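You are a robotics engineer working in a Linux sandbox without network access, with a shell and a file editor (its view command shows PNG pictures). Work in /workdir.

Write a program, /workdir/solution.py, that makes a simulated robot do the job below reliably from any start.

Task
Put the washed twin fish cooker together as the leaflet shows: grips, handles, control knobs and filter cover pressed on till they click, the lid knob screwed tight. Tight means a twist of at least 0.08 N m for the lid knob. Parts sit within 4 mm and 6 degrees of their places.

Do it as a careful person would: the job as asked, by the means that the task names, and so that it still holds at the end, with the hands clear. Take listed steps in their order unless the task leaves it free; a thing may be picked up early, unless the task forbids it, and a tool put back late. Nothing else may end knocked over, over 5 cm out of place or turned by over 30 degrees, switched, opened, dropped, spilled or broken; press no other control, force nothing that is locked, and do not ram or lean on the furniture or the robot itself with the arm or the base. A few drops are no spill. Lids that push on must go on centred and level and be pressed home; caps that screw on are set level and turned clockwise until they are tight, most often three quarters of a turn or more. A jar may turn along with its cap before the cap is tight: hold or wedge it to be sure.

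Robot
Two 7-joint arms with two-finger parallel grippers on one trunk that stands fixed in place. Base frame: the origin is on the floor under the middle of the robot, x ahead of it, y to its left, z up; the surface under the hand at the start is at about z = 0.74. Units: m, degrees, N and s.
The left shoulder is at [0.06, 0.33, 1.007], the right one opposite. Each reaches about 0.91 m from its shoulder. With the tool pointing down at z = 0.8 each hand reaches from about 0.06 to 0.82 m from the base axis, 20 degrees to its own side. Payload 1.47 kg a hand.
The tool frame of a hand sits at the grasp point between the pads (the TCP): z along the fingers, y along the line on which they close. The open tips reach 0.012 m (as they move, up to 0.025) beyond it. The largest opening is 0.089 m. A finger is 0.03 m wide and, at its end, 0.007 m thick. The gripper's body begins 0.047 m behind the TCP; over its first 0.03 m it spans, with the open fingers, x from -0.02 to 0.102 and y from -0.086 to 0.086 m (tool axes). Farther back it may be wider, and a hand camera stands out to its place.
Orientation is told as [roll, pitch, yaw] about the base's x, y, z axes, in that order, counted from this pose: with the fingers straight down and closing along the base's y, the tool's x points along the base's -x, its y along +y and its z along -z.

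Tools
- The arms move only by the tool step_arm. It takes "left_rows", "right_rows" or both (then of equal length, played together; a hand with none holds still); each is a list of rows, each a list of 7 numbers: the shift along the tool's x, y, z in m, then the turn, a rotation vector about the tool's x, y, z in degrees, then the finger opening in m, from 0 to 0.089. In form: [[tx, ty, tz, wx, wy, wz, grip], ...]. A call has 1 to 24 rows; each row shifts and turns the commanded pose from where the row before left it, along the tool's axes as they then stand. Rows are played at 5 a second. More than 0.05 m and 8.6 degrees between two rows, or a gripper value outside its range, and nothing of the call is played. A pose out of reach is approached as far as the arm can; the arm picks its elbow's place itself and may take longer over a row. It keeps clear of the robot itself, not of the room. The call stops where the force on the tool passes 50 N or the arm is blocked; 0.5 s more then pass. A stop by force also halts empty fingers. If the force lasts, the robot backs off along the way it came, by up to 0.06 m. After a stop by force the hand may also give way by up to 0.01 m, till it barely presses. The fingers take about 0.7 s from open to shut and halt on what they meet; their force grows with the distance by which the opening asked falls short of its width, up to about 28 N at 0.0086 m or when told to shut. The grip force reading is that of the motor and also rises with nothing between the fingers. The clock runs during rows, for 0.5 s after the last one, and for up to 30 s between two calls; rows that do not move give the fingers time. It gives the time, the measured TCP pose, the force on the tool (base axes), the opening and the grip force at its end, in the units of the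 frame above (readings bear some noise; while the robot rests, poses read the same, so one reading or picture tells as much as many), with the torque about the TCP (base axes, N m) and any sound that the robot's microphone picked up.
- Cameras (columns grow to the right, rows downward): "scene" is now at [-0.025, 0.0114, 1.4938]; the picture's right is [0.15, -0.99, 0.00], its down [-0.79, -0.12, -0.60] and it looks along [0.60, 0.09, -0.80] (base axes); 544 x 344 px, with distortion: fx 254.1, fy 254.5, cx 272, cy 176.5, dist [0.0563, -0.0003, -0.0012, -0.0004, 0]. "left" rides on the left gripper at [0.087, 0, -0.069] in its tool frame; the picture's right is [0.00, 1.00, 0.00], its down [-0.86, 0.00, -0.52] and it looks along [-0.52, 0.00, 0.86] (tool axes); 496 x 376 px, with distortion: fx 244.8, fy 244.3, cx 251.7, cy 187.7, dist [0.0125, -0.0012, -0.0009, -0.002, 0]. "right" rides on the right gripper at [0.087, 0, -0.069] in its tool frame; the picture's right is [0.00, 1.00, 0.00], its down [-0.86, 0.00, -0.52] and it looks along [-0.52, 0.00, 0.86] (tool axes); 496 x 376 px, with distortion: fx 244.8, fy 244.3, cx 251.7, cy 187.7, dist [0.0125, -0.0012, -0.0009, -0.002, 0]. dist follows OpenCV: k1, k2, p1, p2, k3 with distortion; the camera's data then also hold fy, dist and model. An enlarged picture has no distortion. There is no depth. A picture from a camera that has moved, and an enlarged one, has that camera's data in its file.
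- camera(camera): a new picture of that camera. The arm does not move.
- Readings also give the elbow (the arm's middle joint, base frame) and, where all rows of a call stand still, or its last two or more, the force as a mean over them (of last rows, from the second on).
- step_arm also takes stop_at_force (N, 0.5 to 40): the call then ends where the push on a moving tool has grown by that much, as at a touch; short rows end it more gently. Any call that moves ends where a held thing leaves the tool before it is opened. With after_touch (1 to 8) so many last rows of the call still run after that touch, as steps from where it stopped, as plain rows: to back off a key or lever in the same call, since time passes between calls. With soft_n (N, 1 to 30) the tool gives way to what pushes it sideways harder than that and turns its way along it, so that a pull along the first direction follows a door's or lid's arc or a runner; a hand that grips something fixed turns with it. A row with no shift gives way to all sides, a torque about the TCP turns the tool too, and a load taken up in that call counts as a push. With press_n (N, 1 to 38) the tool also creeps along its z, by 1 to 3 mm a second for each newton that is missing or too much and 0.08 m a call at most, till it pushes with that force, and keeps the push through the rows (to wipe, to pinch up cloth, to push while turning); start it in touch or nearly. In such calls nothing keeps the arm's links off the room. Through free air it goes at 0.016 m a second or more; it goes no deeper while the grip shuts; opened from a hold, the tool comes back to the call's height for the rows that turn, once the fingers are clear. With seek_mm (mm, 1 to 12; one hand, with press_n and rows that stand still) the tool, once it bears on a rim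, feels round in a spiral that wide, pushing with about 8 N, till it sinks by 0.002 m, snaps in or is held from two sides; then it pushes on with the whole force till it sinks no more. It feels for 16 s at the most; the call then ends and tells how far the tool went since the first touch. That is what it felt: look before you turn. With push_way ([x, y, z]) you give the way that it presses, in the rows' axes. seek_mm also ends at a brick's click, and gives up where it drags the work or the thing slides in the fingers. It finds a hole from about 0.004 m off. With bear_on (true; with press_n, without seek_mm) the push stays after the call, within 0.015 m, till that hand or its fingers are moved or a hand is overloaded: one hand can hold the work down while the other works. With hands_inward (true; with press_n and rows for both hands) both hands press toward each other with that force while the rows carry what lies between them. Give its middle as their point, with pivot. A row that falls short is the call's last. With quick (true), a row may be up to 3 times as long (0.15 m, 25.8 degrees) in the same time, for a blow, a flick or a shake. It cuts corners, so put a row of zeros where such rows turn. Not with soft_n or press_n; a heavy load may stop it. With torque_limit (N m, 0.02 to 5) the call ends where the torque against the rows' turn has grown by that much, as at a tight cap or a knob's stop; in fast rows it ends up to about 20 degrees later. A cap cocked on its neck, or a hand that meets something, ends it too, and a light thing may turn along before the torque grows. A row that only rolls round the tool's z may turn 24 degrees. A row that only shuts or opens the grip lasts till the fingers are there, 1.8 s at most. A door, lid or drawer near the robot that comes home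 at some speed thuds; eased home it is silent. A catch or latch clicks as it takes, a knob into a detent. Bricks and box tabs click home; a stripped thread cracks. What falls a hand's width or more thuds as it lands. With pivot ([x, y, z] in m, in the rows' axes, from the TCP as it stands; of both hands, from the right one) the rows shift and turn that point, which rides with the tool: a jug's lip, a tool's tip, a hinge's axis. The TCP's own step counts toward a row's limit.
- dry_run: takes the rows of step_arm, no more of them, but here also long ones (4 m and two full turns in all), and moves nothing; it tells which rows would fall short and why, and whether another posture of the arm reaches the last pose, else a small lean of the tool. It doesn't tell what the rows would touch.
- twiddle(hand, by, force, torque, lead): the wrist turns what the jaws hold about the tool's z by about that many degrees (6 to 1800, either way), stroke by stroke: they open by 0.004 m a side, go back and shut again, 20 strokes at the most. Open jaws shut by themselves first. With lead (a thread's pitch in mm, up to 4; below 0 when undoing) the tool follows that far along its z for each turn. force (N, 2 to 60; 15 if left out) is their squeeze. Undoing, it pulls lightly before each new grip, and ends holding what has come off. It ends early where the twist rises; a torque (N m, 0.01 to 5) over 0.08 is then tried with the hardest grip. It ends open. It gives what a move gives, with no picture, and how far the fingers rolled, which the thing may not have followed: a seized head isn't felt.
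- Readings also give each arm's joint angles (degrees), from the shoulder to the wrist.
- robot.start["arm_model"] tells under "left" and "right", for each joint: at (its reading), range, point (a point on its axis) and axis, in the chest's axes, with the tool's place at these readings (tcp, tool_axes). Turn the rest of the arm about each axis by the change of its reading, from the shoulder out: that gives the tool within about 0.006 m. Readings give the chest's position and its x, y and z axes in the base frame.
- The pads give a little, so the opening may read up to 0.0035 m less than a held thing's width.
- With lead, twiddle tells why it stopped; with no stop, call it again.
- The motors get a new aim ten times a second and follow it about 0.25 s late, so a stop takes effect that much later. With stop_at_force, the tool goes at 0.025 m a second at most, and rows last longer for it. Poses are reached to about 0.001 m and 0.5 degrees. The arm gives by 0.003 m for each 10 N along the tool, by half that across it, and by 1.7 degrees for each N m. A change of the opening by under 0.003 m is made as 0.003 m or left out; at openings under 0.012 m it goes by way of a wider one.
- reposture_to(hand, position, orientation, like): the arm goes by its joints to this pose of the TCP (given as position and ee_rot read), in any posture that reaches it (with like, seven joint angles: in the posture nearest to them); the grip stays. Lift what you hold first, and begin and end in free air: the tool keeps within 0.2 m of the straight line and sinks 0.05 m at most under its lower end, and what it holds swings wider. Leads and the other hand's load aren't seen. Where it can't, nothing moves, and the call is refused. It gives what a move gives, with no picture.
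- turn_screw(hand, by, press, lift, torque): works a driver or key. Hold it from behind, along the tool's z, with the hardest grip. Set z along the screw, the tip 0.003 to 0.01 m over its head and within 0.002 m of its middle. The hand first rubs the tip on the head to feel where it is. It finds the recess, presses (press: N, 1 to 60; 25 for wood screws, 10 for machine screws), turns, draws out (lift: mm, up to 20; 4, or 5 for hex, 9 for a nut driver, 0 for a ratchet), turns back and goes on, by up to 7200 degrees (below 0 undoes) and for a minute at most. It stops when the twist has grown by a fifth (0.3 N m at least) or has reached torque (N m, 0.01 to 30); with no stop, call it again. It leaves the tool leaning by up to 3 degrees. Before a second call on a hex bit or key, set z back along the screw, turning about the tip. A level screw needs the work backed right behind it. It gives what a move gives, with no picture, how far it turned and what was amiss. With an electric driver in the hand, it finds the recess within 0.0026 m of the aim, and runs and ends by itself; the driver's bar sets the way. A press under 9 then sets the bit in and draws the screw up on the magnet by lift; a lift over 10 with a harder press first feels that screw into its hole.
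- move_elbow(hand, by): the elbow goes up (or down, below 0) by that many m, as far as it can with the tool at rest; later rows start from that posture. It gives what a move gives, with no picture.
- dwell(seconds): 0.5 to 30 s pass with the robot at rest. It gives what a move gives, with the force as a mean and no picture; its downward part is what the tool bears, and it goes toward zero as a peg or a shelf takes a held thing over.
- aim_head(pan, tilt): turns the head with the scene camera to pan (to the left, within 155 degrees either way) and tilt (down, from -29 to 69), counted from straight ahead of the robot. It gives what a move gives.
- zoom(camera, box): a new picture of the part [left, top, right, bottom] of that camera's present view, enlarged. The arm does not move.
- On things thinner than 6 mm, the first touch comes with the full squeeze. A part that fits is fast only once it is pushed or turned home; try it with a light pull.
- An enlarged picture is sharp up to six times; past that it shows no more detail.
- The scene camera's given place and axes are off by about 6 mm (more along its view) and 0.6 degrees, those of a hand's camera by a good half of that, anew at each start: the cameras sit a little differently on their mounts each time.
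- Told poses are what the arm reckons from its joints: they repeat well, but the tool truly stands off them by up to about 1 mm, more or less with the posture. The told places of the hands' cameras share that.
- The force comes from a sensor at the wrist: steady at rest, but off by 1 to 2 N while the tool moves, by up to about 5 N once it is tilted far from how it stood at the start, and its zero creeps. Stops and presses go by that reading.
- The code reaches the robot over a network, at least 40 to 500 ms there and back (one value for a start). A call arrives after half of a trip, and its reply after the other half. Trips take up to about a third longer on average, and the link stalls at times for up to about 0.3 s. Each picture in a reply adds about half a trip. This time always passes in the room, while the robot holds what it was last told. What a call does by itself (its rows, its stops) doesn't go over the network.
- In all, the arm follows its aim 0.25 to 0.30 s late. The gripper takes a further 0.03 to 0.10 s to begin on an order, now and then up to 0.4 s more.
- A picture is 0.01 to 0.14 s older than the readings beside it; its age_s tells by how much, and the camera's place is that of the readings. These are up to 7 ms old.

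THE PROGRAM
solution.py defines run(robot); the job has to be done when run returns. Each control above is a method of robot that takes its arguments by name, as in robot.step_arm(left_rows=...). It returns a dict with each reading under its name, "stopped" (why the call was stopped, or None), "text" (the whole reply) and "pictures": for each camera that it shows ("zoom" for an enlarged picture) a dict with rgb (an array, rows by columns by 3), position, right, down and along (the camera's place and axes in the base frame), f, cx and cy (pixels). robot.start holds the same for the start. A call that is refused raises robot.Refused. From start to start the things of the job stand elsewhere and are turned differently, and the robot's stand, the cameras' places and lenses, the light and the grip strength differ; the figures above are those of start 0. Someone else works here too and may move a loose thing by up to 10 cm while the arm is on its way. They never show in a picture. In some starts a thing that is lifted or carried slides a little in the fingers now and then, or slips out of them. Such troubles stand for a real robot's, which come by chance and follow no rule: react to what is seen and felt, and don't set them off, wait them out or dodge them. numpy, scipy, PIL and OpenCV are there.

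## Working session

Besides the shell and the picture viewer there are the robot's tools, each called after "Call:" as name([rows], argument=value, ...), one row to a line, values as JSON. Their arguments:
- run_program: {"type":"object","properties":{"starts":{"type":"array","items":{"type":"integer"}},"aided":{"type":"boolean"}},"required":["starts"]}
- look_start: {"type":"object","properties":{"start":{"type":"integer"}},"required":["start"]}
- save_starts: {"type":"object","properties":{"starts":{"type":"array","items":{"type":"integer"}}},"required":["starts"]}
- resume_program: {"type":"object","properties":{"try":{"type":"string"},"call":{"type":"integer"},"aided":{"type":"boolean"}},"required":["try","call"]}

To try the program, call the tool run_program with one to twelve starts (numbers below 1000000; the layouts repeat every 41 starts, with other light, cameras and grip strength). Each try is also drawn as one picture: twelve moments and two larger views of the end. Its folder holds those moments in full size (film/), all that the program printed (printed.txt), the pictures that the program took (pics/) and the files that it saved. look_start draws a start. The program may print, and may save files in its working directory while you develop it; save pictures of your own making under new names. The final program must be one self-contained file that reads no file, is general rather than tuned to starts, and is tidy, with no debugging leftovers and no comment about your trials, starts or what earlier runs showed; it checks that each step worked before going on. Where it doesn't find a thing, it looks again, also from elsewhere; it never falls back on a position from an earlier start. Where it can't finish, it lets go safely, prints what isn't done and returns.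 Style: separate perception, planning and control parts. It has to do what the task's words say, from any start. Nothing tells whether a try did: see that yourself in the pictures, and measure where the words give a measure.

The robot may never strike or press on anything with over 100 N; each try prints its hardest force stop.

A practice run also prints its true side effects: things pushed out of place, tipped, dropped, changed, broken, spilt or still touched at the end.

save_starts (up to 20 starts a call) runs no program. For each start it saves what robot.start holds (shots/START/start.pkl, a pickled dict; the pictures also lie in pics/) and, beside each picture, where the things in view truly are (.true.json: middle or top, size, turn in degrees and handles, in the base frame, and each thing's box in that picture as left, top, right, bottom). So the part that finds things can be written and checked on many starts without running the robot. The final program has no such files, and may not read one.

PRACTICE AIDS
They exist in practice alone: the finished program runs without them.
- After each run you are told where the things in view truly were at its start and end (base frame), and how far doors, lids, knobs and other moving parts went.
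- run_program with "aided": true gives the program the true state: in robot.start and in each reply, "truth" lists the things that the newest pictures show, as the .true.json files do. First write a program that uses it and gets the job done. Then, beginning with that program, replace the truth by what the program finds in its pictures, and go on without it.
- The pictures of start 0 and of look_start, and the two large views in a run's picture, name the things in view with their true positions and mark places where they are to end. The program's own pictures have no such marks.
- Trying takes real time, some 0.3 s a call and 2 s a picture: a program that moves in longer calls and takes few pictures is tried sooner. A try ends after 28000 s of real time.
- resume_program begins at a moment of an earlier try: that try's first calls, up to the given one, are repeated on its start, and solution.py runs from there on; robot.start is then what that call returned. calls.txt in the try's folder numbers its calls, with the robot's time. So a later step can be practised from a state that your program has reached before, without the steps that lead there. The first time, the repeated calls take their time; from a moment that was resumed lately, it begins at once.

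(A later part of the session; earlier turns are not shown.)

```bash
cd /workdir; ls; ls src tmp old; wc src/*
```

```text
__pycache__
ba.py
build.py
dev.py
devhooks.py
devlib.py
devshapes.py
dimfit.py
lab.py
lg.sh
montage.py
old
ortho.py
pics
rect.py
runs
shots
shw.py
solution.py
src
start0
tmp
old:
b_shape.py
d_vision.py
f_arm.py
h_control.py
solution_031.py
src_030
src_031

src:
a_geometry.py
b_shape.py
c_parts.py
d_vision.py
e_search.py
f_arm.py
g_plan.py
h_control.py
i_job.py

tmp:
bl.py
both.sh
cal1.py
cal2.py
cal3.py
cal4.py
cal7.pkl
cl.py
d1.py
d2.py
d_vision_bak.py
d_vision_linear.py
df1.py
df2.py
df3.py
df4.py
df5.py
df6.py
dims.py
dr.py
e1.py
e2.py
e3.py
e4.py
e5.py
e6.py
e7.py
e8.py
ed.py
er.py
f1.py
f_arm_new.py
fin.py
fit7.pkl
fixtures.pkl
free.py
g1.py
g2.py
g3.py
g4.py
g5.py
g6.py
g7.py
g8.py
grip_overlay.py
h1.py
k1.py
leaflet.png
lk.py
load.py
m.png
m1.png
m1.py
m2.png
mkscenes.py
mv.py
o1
o1.txt
o2
o2.txt
p1.txt
p2.txt
p2r.png
p3r.png
panel0.png
panel1.png
panel2.png
panel3.png
panel4.png
panel5.png
plantest.py
press_exp.py
pt.sh
q1.py
q2.py
q3.py
q4.py
q5.py
q6.py
q7.py
q8.py
r1.py
rp.py
s1.py
s12.png
s7.png
ser.py
show.py
sol_029.py
st.py
st1.py
st2.py
stiff.py
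sv.py
t.py
t1.py
t2.py
t3.py
t4.py
t5.py
tb.py
tr.py
v1.py
val.pkl
w1.py
w2.py
   163    734   6114 src/a_geometry.py
   105    741   5420 src/b_shape.py
   443   2449  17672 src/c_parts.py
   298   1849  15355 src/d_vision.py
   348   2485  21060 src/e_search.py
   162   1027   9054 src/f_arm.py
   475   3312  28213 src/g_plan.py
   177    842   8181 src/h_control.py
   536   2678  26002 src/i_job.py
  2707  16117 137071 total
```

```bash
cd /workdir; cat src/i_job.py
```

```text
# ======================================================================================
# The job
# ======================================================================================


class Crew:
    """The two hands, what is known of the room, and moves along planned routes."""

    def __init__(self, robot):
        self.link, self.scene = Link(robot), Scene()
        self.left = Hand(self.link, "left", (0, 15, -15), (0.41, 0.29, 0.15), 20)
        self.right = Hand(self.link, "right", (30, 44, 17), (0.44, 0.09, 0.55), 90)
        self.planner = Planner(self.scene, [self.left, self.right])

    def route(self, hand, goal):
        router = self.planner.router(hand)
        ways = ([router.skimming] if hand.load and not hand.load.kind.stand else []) + [router.route, router.detour]
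        legs = next(filter(None, (way(hand.joints, hand.pose, goal) for way in ways)), None)
        if not legs:
            raise Setback(f"the {hand.side} hand has no safe route")
        return legs

    def go(self, hand, goal):
        hand.travel(self.route(hand, goal))

    def carry(self, hand, goal):
        """Takes a load to the goal, and feels its way down."""
        *before, descent = self.route(hand, goal)
        hand.travel(before)
        if hand.follow(descent.tools, GENTLE, stop_at_force=6):
            raise Setback(f"the {hand.load.kind.name} met something on its way down")

    def park(self, hand):
        """Takes a hand home. One that is hemmed in feels its way up first."""
        if alike(hand.pose, hand.home, 0.01, 5):
            return
        try:
            self.go(hand, hand.home)
        except Setback:
            hand.move(raised(hand.pose, 0.1), GENTLE, stop_at_force=4)
            self.go(hand, hand.home)

    def make_way_for(self, hand):
        self.park(self.planner.other(hand))


class Lookout:
    """Takes the cameras to where they can see, and keeps the scene up to date."""

    EYES = {"right": [(0.70, -0.04), (0.68, -0.30), (0.42, -0.26)],
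            "left": [(0.42, 0.04), (0.62, 0.25), (0.38, 0.50), (0.60, 0.64), (0.44, 0.78)]}
    EYE_HEIGHT = 1.19
    AREA = (0.1, -0.65), (1.0, 1.05)

    def __init__(self, crew):
        self.crew, self.scene = crew, crew.scene
        self.hunted = set()

    def head_view(self, picture=None):
        picture = picture or self.crew.link.picture("scene")
        return View(picture, Camera(picture, np.eye(4)), np.eye(4), self.crew.left.bodies + self.crew.right.bodies)

    def find_table(self):
        views = [self.head_view(self.crew.link.readings["pictures"]["scene"])]
        for pan in (0, -20, 20, 0):
            self.scene.find([TABLE], views, (0, -1), (1.4, 1.4), 6 * MM)
            for table in self.scene.all(TABLE):
                for kind in (WALL, UNSEEN):
                    self.scene.fixtures.append(Thing(kind, table.pose))
                    self.scene.fixtures[-1].attach(table)
                return
            self.crew.link.call("aim_head", pan=pan, tilt=50)
            views.append(self.head_view())
        raise Setback("the table can't be made out")

    def put_eye(self, hand, eye):
        """Takes the hand's camera to a point or near it, looking straight down. Tells whether it can get there."""
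        router, inward = self.crew.planner.router(hand), np.array([0, -np.sign(eye[1]), 0])
        for aside, rise in ((0, 0), (0.05, 0), (0, 0.06), (0.1, 0), (0.04, 0.12), (0.16, 0)):
            point = eye + aside * inward + min(rise, max(self.EYE_HEIGHT - eye[2], 0)) * UP
            tool = hand.arm.facing_out(point, 28)
            tool = shifted(tool, point - apply(tool, hand.camera.pose[:3, 3]))
            legs = router.clearance(tool, 0.04)[0] > 0.03 and router.route(hand.joints, hand.pose, tool)
            if legs:
                hand.travel(legs)
                return True
        return False

    def view_from(self, hand, eye, points):
        """A whole view straight down from a point and one that is enlarged to the points, if the camera can get there."""
        return [hand.look(), hand.look(points)] if self.put_eye(hand, eye) else []

    def sweep(self, shift=(0, 0, 0)):
        """Views of the whole table."""
        views = []
        for hand in (self.crew.right, self.crew.left):
            self.crew.make_way_for(hand)
            for eye in np.array([(*place, self.EYE_HEIGHT) for place in self.EYES[hand.side]]) + shift:
                views += self.view_from(hand, eye, [(eye[0] + x, eye[1], TABLE_TOP) for x in (-0.19, 0.19)])
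        return views

    def survey(self):
        """Finds everything on the table and calibrates the hands' cameras on it."""
        scene, views = self.scene, []
        self.find_table()
        for shift in ((0, 0, 0), (-0.05, 0.06, -0.06), (0.04, 0.1, -0.04)):
            views += self.sweep(shift)
            for hand in self.crew.planner.hands:
                calibrate_on_fingers(hand.camera, [view for view in views if view.camera is hand.camera and view.whole])
            for view in views:
                view.place()
            scene.survey_table([view for view in views if view.whole])
            scene.find(PARTS, views, *self.AREA, 3 * MM)
            if all(len(scene.all(kind)) == kind.count for kind in PARTS):
                break
        if not scene.all(HOUSING):
            raise Setback("the housing can't be found")
        overview = [view for view in views if view.whole] + [self.head_view()]
        scene.find([WIDE_MAT, NARROW_MAT], overview, (0, -0.8), (1.1, 1.2), 5 * MM)
        scene.find([LEAFLET], overview, (0.55, -0.8), (1.3, 1.2), 5 * MM)
        scene.fixtures = [thing for thing in scene.fixtures if thing.kind is not UNSEEN]
        self.calibrate(views)
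        for stand in scene.all(STAND):
            stand.attach(None)

    def calibrate(self, views):
        """Adds views of the housing from all round, and fits the cameras along with the parts."""
        scene, hand, housing = self.scene, self.crew.left, self.scene.all(HOUSING)[0]
        for spin in (-120, -40, 40, 120):
            self.crew.go(hand, hand.arm.facing_out(housing.pose[:3, 3] + 0.26 * UP, 8, spin))
            views.append(hand.look())
        scene.calibrate(views)
        scene.survey_table([view for view in views if view.whole])

    def check_on(self, hand, thing):
        """Looks for a thing from where the hand is, and hunts for it if it doesn't show well there."""
        enough = Scene.LIKELY if thing in self.hunted or thing.kind is HOUSING else Scene.SURE
        if self.scene.refind(thing, [hand.look(), hand.look(thing.corners)], 0.12) < enough:
            self.hunt(thing)

    def look_round(self, thing, radius):
        """Looks for a thing within a radius from three sides. Returns how well it matches."""
        middle, views = thing.middle, []
        hand = min(self.crew.planner.hands, key=lambda hand: np.linalg.norm(middle - hand.arm.shoulder) + 0.2 * (hand.side == "right"))
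        points = np.vstack([thing.corners + (*shift, 0) for shift in circle(radius / 2, count=4)])
        over = raised(pose(middle), 0.2 + 0.6 * radius + np.ptp(thing.boxes) / 3)[:3, 3] + 0.03 * hand.inward(middle)
        self.crew.make_way_for(hand)
        for shift in circle(0.07, count=3):
            views += self.view_from(hand, over + (*shift, 0), points)
        return self.scene.refind(thing, views, radius, thing.kind is not HOUSING) if views else 0.0

    def hunt(self, thing):
        """Finds a thing that may have fallen or been moved: near where it was, else anywhere on the table."""
        self.hunted.add(thing)
        if self.look_round(thing, 0.16) < Scene.SURE:
            self.scene.refind(thing, self.sweep(), 0.6, thing.kind is not HOUSING)
        if self.look_round(thing, 0.03) < Scene.LIKELY:
            raise Setback(f"the {thing.kind.name} can't be found")

    def oversee(self, hand, thing):
        """Measures the cooker from above, with what lies loose in it and the given part. Returns the views."""
        cooker, views = thing.stack[0], []
        parts = [part for part in self.scene.parts if part.borne_by([cooker])]
        points = np.vstack([part.corners for part in parts])
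        over = np.r_[(points.min(0) + points.max(0))[:2] / 2, TABLE_TOP + 0.42]
        inward = hand.inward(over)
        for back, aside in ((0.04, 0.06), (0.15, -0.06)):
            if self.put_eye(hand, over + back * inward + aside * np.cross(UP, inward)):
                views.append(hand.look(points))
                if thing is not cooker and thing.kind not in BULKY:
                    views.append(hand.look(thing.corners))
        if not self.scene.gauge(cooker, views):
            self.hunt(cooker)
            views = self.view_from(hand, np.r_[cooker.middle[:2], over[2]] + 0.08 * inward, thing.corners)
        for part in sorted(parts, key=lambda part: len(part.stack)):
            if part.kind in FLOATING or part in thing.stack[1:]:
                self.scene.gauge(part, views)
        return views


class Fitter:
    """Takes the parts to their seats and fastens them."""

    SAG, THREAD_TURNS, THREAD_PITCH = 2, 2.75, 1.0
    PROBES = np.vstack([np.zeros((2, 2)), circle(1.4, count=6)[[0, 3, 1, 4, 2, 5]]]) * MM

    def __init__(self, crew, lookout):
        self.crew, self.lookout, self.scene, self.planner = crew, lookout, crew.scene, crew.planner
        self.mounted, self.clicked_on, self.fallback = [], [], None
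        self.doubted, self.unseated = set(), set()

    def mount(self, step):
        """Does one step of the leaflet, with whichever of the like parts is nearest and gives least trouble."""
        base = [thing for thing in self.scene.all(HOUSING) + self.mounted if thing.kind is step.base][step.which]
        troubles = {thing: 0 for thing in self.scene.all(step.part) if thing not in self.mounted}
        if not troubles:
            raise Setback(f"the {step.part.name} can't be found")
        moves, shoulder = 0, self.crew.left.arm.shoulder
        while not any(thing in self.mounted for thing in troubles):
            thing = min(troubles, key=lambda thing: np.linalg.norm(thing.middle - shoulder) + troubles[thing] // 2)
            if moves > 9:
                raise Setback(f"the {thing.kind.name} doesn't get to its seat")
            try:
                moves += self.advance(thing, step, base, moves < 2)
            except Setback:
                troubles[thing] += 1
                self.recover()
                if sum(troubles.values()) > 7:
                    raise
                self.look_again(thing, base)
        with contextlib.suppress(Setback):
            self.true_up()

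    def advance(self, thing, step, base, choosy):
        """Makes one transfer, unless the thing isn't where the plan has it. Returns how much of a move that was."""
        seat = base.pose @ pose(np.array(step.seat) * MM)
        leeway = 0 if thing in self.unseated else 12 * MM
        place = raised(thing.kind.turned_like(thing.pose, seat), -np.clip(thing.pose[2, 3] - seat[2, 3], 0, leeway))
        if step.joint == RESTS and alike(place, seat, 4 * MM, 5):
            thing.attach(base)
            self.accept(thing, step)
            return 1
        plan = self.planner.transfer(thing, step, seat, choosy)
        thing.seat = inverse(base.pose) @ raised(plan.place, -step.drop * MM)
        if not self.take(plan, thing):
            return 0.3
        if plan.taken_by:
            plan = self.pass_on(plan, thing, step, seat)
        if plan.final:
            self.install(plan, thing, step, base)
        else:
            self.put_down(plan, thing)
        return 1

    def recover(self):
        """Leaves both hands empty, with what they held back where it came from or else on what is below."""
        for hand in self.planner.hands:
            if hand.load and hand.clamps and hand is self.fallback.hand:
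                with contextlib.suppress(Setback):
                    self.put_down(self.fallback, hand.load)
            if hand.load and hand.clamps:
                with contextlib.suppress(Setback):
                    hand.move(raised(hand.pose, TABLE_TOP - 0.02 - hand.load.bottom), GENTLE, stop_at_force=4)
            thing, opening = hand.load, hand.width + 0.008
            if thing and hand.clamps:
                opening = max(opening, self.fallback.opening)
            if thing or hand.clamps:
                hand.hold(None)
                hand.grip(opening)
            if thing:
                self.scene.let_fall(thing)

    def look_again(self, thing, base):
        """Finds the cooker and a loose thing anew."""
        with contextlib.suppress(Setback):
            self.crew.make_way_for(self.crew.left)
            self.lookout.oversee(self.crew.left, base)
        if thing.base is None:
            with contextlib.suppress(Setback):
                self.lookout.hunt(thing)

    @staticmethod
    def holds(plan):
        """Whether the fingers are as far apart as the grasp is wide."""
        least = plan.grasp.pinch.width * MM
        return max(least - 4 * MM, least / 2) < plan.hand.width < plan.grasp.width + 3 * MM

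    def take(self, plan, thing):
        """Grips the thing. False if it isn't where the plan has it."""
        hand, planned = plan.hand, thing.pose
        hover = plan.grasp.hold @ pose((0, 0, -Planner.HOVER))
        self.crew.make_way_for(hand)
        if hand.pose[2, 3] > 0.95:
            hand.grip(plan.opening)
        self.crew.go(hand, planned @ hover)
        hand.grip(plan.opening)
        self.lookout.check_on(hand, thing)
        if not (alike(thing.pose, planned, 5 * MM, 8) and alike(hand.pose, planned @ hover, 0.01, 5)):
            return False
        hand.move(thing.pose @ hover)
        self.close_on(plan, thing)
        self.fallback = Transfer(hand, plan.grasp, plan.opening, thing.pose)
        self.unseated.discard(thing)
        if plan.grasp.pinch.slant:
            thing.pose = thing.pose @ about_flange(plan.grasp, self.SAG)
            hand.gripped = thing.offset
        return True

    def close_on(self, plan, thing):
        hand, goal = plan.hand, thing.pose @ plan.grasp.hold
        hand.move(goal, GENTLE, stop_at_force=6)
        if alike(hand.pose, goal, 3 * MM, 3):
            hand.grip(0)
            if self.holds(plan):
                return hand.hold(thing)
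            hand.grip(plan.opening)
        thing.failed.append(plan.grasp.hold)
        raise Setback(f"the fingers missed the {thing.kind.name}")

    def check_load(self, plan, *views):
        """Checks that the hand still holds its load, and measures how it sits in the fingers."""
        if not self.holds(plan):
            raise Setback(f"the {plan.hand.load.kind.name} has slipped")
        self.scene.gauge_load(plan.hand, views)

    def release(self, plan, thing, base=None):
        hand = plan.hand
        hand.grip(min(plan.opening, plan.grasp.width + 8 * MM))
        hand.hold(None)
        thing.attach(base)
        hand.back_off(Planner.HOVER)

    def put_down(self, plan, thing):
        hand = plan.hand
        self.crew.carry(hand, raised(plan.place, 0.02) @ inverse(thing.offset))
        self.check_load(plan, hand.look(thing.corners))
        hand.move(raised(plan.place, 0.012) @ inverse(thing.offset), GENTLE, stop_at_force=5)
        if not hand.move(raised(hand.pose, -0.025), CREEP, stop_at_force=4):
            raise Setback(f"nothing bears the {thing.kind.name}")
        self.release(plan, thing)
        thing.pose = pose((*thing.pose[:2, 3], plan.place[2, 3]), plan.place[:3, :3])
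        self.scene.let_fall(thing)
        thing.failed.clear()

    def pass_on(self, plan, thing, step, seat):
        """Passes the thing to the other hand. Returns that hand's transfer."""
        giver, taker, take = plan.hand, self.planner.other(plan.hand), plan.taken_by
        taking = Transfer(taker, take, take.width + 0.012, plan.place)
        self.crew.go(giver, plan.place @ inverse(thing.offset))
        self.check_load(plan, giver.look(thing.corners))
        taker.grip(taking.opening)
        for back in (0.1, Planner.HOVER):
            self.crew.go(taker, thing.pose @ take.hold @ pose((0, 0, -back)))
            view = taker.look(thing.corners)
            view.blockers.append((gripper_boxes(giver.width), giver.pose))
            fit({thing: doubt(2, 2, 2, 2)}, [view], self.scene.parts, WIDE)
        taker.move(thing.pose @ take.hold @ pose((0, 0, -Planner.HOVER)))
        self.close_on(taking, thing)
        giver.grip(plan.grasp.width + 0.012)
        giver.hold(None)
        giver.back_off(0.1)
        self.crew.park(giver)
        picks = [(0, take, taking.opening)]
        self.fallback = self.planner.standing(taker, thing, picks, step, self.planner.seatings(thing, step, seat))
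        if not self.fallback:
            raise Setback(f"there is no room to stand the {thing.kind.name}")
        return self.fallback

    def install(self, plan, thing, step, base):
        self.crew.link.clicked = False
        self.bring(plan, thing, step, base)
        (self.sink if plan.grasp.pinch.slant else self.land)(plan, thing, step, base)
        if step.joint == SCREWS:
            self.screw(plan, thing)
        for force in (24, 28):
            if step.joint == CLICKS and not self.crew.link.clicked:
                plan.hand.press(force)
        self.release(plan, thing, base)
        if step.joint == CLICKS and not self.crew.link.clicked:
            self.push_home(plan, thing, base)
        self.accept(thing, step)

    def aim(self, plan, thing, base, height):
        """Looks at the held thing and, unless that hides it, at its base.

        Returns the tool's pose that has the thing at a height over its seat, and whether the base is in doubt.
        """
        views, overseen = [plan.hand.look(np.vstack([base.corners, thing.corners]))], base.pose
        if thing.kind.pointer:
            views.append(plan.hand.look(thing.corners))
        self.check_load(plan, *views)
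        missed = thing.kind not in BULKY and base.kind is not BASKET and not self.scene.gauge(base, views, False)
        seat, base.pose = base.pose @ thing.seat, overseen
        return raised(seat, height) @ inverse(thing.offset), missed

    def glance(self, plan, thing, base):
        """Measures the base anew, from where the held thing is out of the way."""
        hand, views = plan.hand, []
        start = hand.pose
        for aside in (-0.028, 0.028):
            with contextlib.suppress(Setback):
                self.crew.go(hand, raised(start, 0.06) @ pose((0, aside, 0)))
                views.append(hand.look(base.corners))
                views[-1].blockers.append((thing.boxes, thing.pose))
        self.scene.gauge(base, views)
        self.crew.carry(hand, start)

    def bring(self, plan, thing, step, base):
        """Carries the thing to just over its seat."""
        hand, height = plan.hand, step.hover + step.drop * MM
        goal = raised(base.pose @ thing.seat, height) @ inverse(thing.offset)
        for _ in range(3):
            *before, descent = self.crew.route(hand, goal)
            hand.travel(before)
            planned, (goal, missed) = goal, self.aim(plan, thing, base, height)
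            if missed and thing not in self.doubted:
                self.doubted.add(thing)
                raise Setback(f"the {base.kind.name} isn't where it was")
            if alike(goal, planned, 0.01, 6):
                break
        path = goal @ inverse(planned) @ descent.tools
        hand.move(path[0])
        if hand.follow(path, GENTLE, stop_at_force=6):
            raise Setback(f"the {thing.kind.name} met something on its way in")

    def land(self, plan, thing, step, base):
        """Lines the thing up and lowers it into its seat. A floating base would follow a search, so it is probed."""
        hand, firm = plan.hand, base.kind not in FLOATING
        for number, probe in enumerate(self.PROBES[:4] if firm else self.PROBES):
            if number % 3 == 1 and thing.kind not in BULKY:
                self.glance(plan, thing, base)
            for _ in range(3):
                goal = shifted(self.aim(plan, thing, base, step.hover + step.drop * MM)[0], (*probe, 0))
                settled = alike(hand.pose, goal, 1.5 * MM, 1)
                hand.move(goal, GENTLE, stop_at_force=6)
                if settled:
                    break
            if self.lower(hand, thing, step, base, 4, firm):
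                return
        raise Setback(f"the {thing.kind.name} doesn't go in")

    def sink(self, plan, thing, step, base):
        """Rolls a slanted pinch upright, with the thing partly in its base, and lowers it the rest of the way."""
        hand, place = plan.hand, thing.pose
        holds = place @ rolled_holds(plan.grasp)
        hand.follow(holds, GENTLE)
        thing.pose = place
        if not any(self.lower(hand, thing, step, base, 7, True) for _ in range(3)):
            hand.follow(holds[::-1], GENTLE)
            thing.pose = place
            raise Setback(f"the {thing.kind.name} doesn't go in")

    def lower(self, hand, thing, step, base, force, search):
        """Lowers the thing till it bears. Unless it has passed the entry of its seat, lifts it again and says so."""
        def height():
            return thing.pose[2, 3] - (base.pose @ thing.seat)[2, 3]

        inside = (step.entry - max(2, 0.35 * (step.entry - step.drop))) * MM
        bears = hand.move(raised(hand.pose, -height() - 0.012), CREEP, stop_at_force=force)
        if search and height() > inside:
            hand.press(8, 0, seek_mm=5)
        if bears and -6 * MM < height() < inside:
            return True
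        hand.move(raised(hand.pose, step.hover + step.drop * MM - height()), GENTLE)
        return False

    def true_up(self):
        """Shifts the parts that lie loose in the cooker to the middles of their seats, as far as they can be gripped."""
        for part in self.mounted:
            group = [part] + [thing for thing in self.clicked_on if thing.base is part]
            for slack in (1.8, 2.5, 2.8) if part.kind in FLOATING else ():
                if all(alike(thing.pose, thing.due, slack * MM, slack) for thing in group):
                    break
                way = None if self.laden(part) else self.planner.regrip(group)
                if way:
                    self.shift(part, *way)

    def laden(self, part):
        """Whether a part that was set on later keeps this one from being shifted."""
        later = self.mounted[self.mounted.index(part) + 1:]
        return part.kind in (POT, GUARD) and any(thing.kind is BASKET for thing in later)

    def shift(self, part, thing, hold, opening):
        """Grips a thing that is the part or is fast on it, and slides it to where it is due."""
        hand = self.crew.left
        hand.grip(opening)
        self.crew.go(hand, thing.pose @ hold @ pose((0, 0, -Planner.HOVER)))
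        if not hand.move(thing.pose @ hold, GENTLE, stop_at_force=5):
            hand.grip(0)
            before = hand.pose
            goal, lift = thing.due @ inverse(thing.pose) @ before, 0 if part.kind is POT else 2 * MM
            hand.follow([raised(before, lift), raised(goal, lift)], CREEP, stop_at_force=9)
            hand.move(goal, CREEP, stop_at_force=9)
            part.pose = hand.pose @ inverse(before) @ part.pose
            hand.grip(opening)
        hand.back_off(Planner.HOVER)
        self.lookout.oversee(hand, thing)

    def push_home(self, plan, thing, base):
        """Presses a thing that sits on its seat with the fingertips, till it clicks."""
        hand, pinch = plan.hand, plan.grasp.pinch
        top = apply(base.pose @ thing.seat, (np.array(pinch.centre) + pinch.height / 2 * UP) * MM)
        tool = pose(top, hand.pose[:3, :3]) @ pose((0, 0, -tip_reach(0)))
        hand.grip(0)
        hand.move(raised(tool, 0.015))
        hand.move(raised(tool, -0.003), CREEP, stop_at_force=4)
        for force in (28, 36):
            if not self.crew.link.clicked:
                hand.press(force)
        hand.move(raised(tool, Planner.HOVER))
        if not self.crew.link.clicked:
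            thing.attach(None)
            raise Setback(f"the {thing.kind.name} doesn't click")

    def screw(self, plan, thing):
        """Turns the thing clockwise till it is tight. If that comes too soon, it has caught askew and is undone."""
        hand, total, tight = plan.hand, 0, False
        hand.press(4)
        for _ in range(4):
            if not tight:
                angle, tight = hand.twiddle(720, 0.13, self.THREAD_PITCH)
                total += angle
        if not (tight and total > self.THREAD_TURNS * 360):
            hand.twiddle(-min(total + 360, 1800), 0.5, -self.THREAD_PITCH)
            hand.grip(0)
            raise Setback(f"the {thing.kind.name} doesn't get tight on its seat")

    def accept(self, thing, step):
        """Checks that the thing that has been let go sits in its seat, and counts it as mounted."""
        thing.offset = thing.seat = pose(np.array(step.seat) * MM)
        views = self.lookout.oversee(self.crew.left, thing)
        if step.joint == RESTS and not self.scene.sits(thing, views, step.drop * MM):
            thing.attach(None)
            self.unseated.add(thing)
            raise Setback(f"the {thing.kind.name} doesn't sit in its seat")
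        self.mounted.append(thing)
        if step.joint == CLICKS:
            self.clicked_on.append(thing)


def run(robot):
    crew = Crew(robot)
    lookout = Lookout(crew)
    fitter = Fitter(crew, lookout)
    try:
        lookout.survey()
        for step in STEPS:
            fitter.mount(step)
    except (Setback, robot.Refused) as trouble:
        fitter.recover()
        print(f"Stopped: {trouble}. Not mounted:", ", ".join(step.part.name for step in STEPS[len(fitter.mounted):]))
    for hand in (crew.left, crew.right):
        with contextlib.suppress(Setback):
            crew.park(hand)
```

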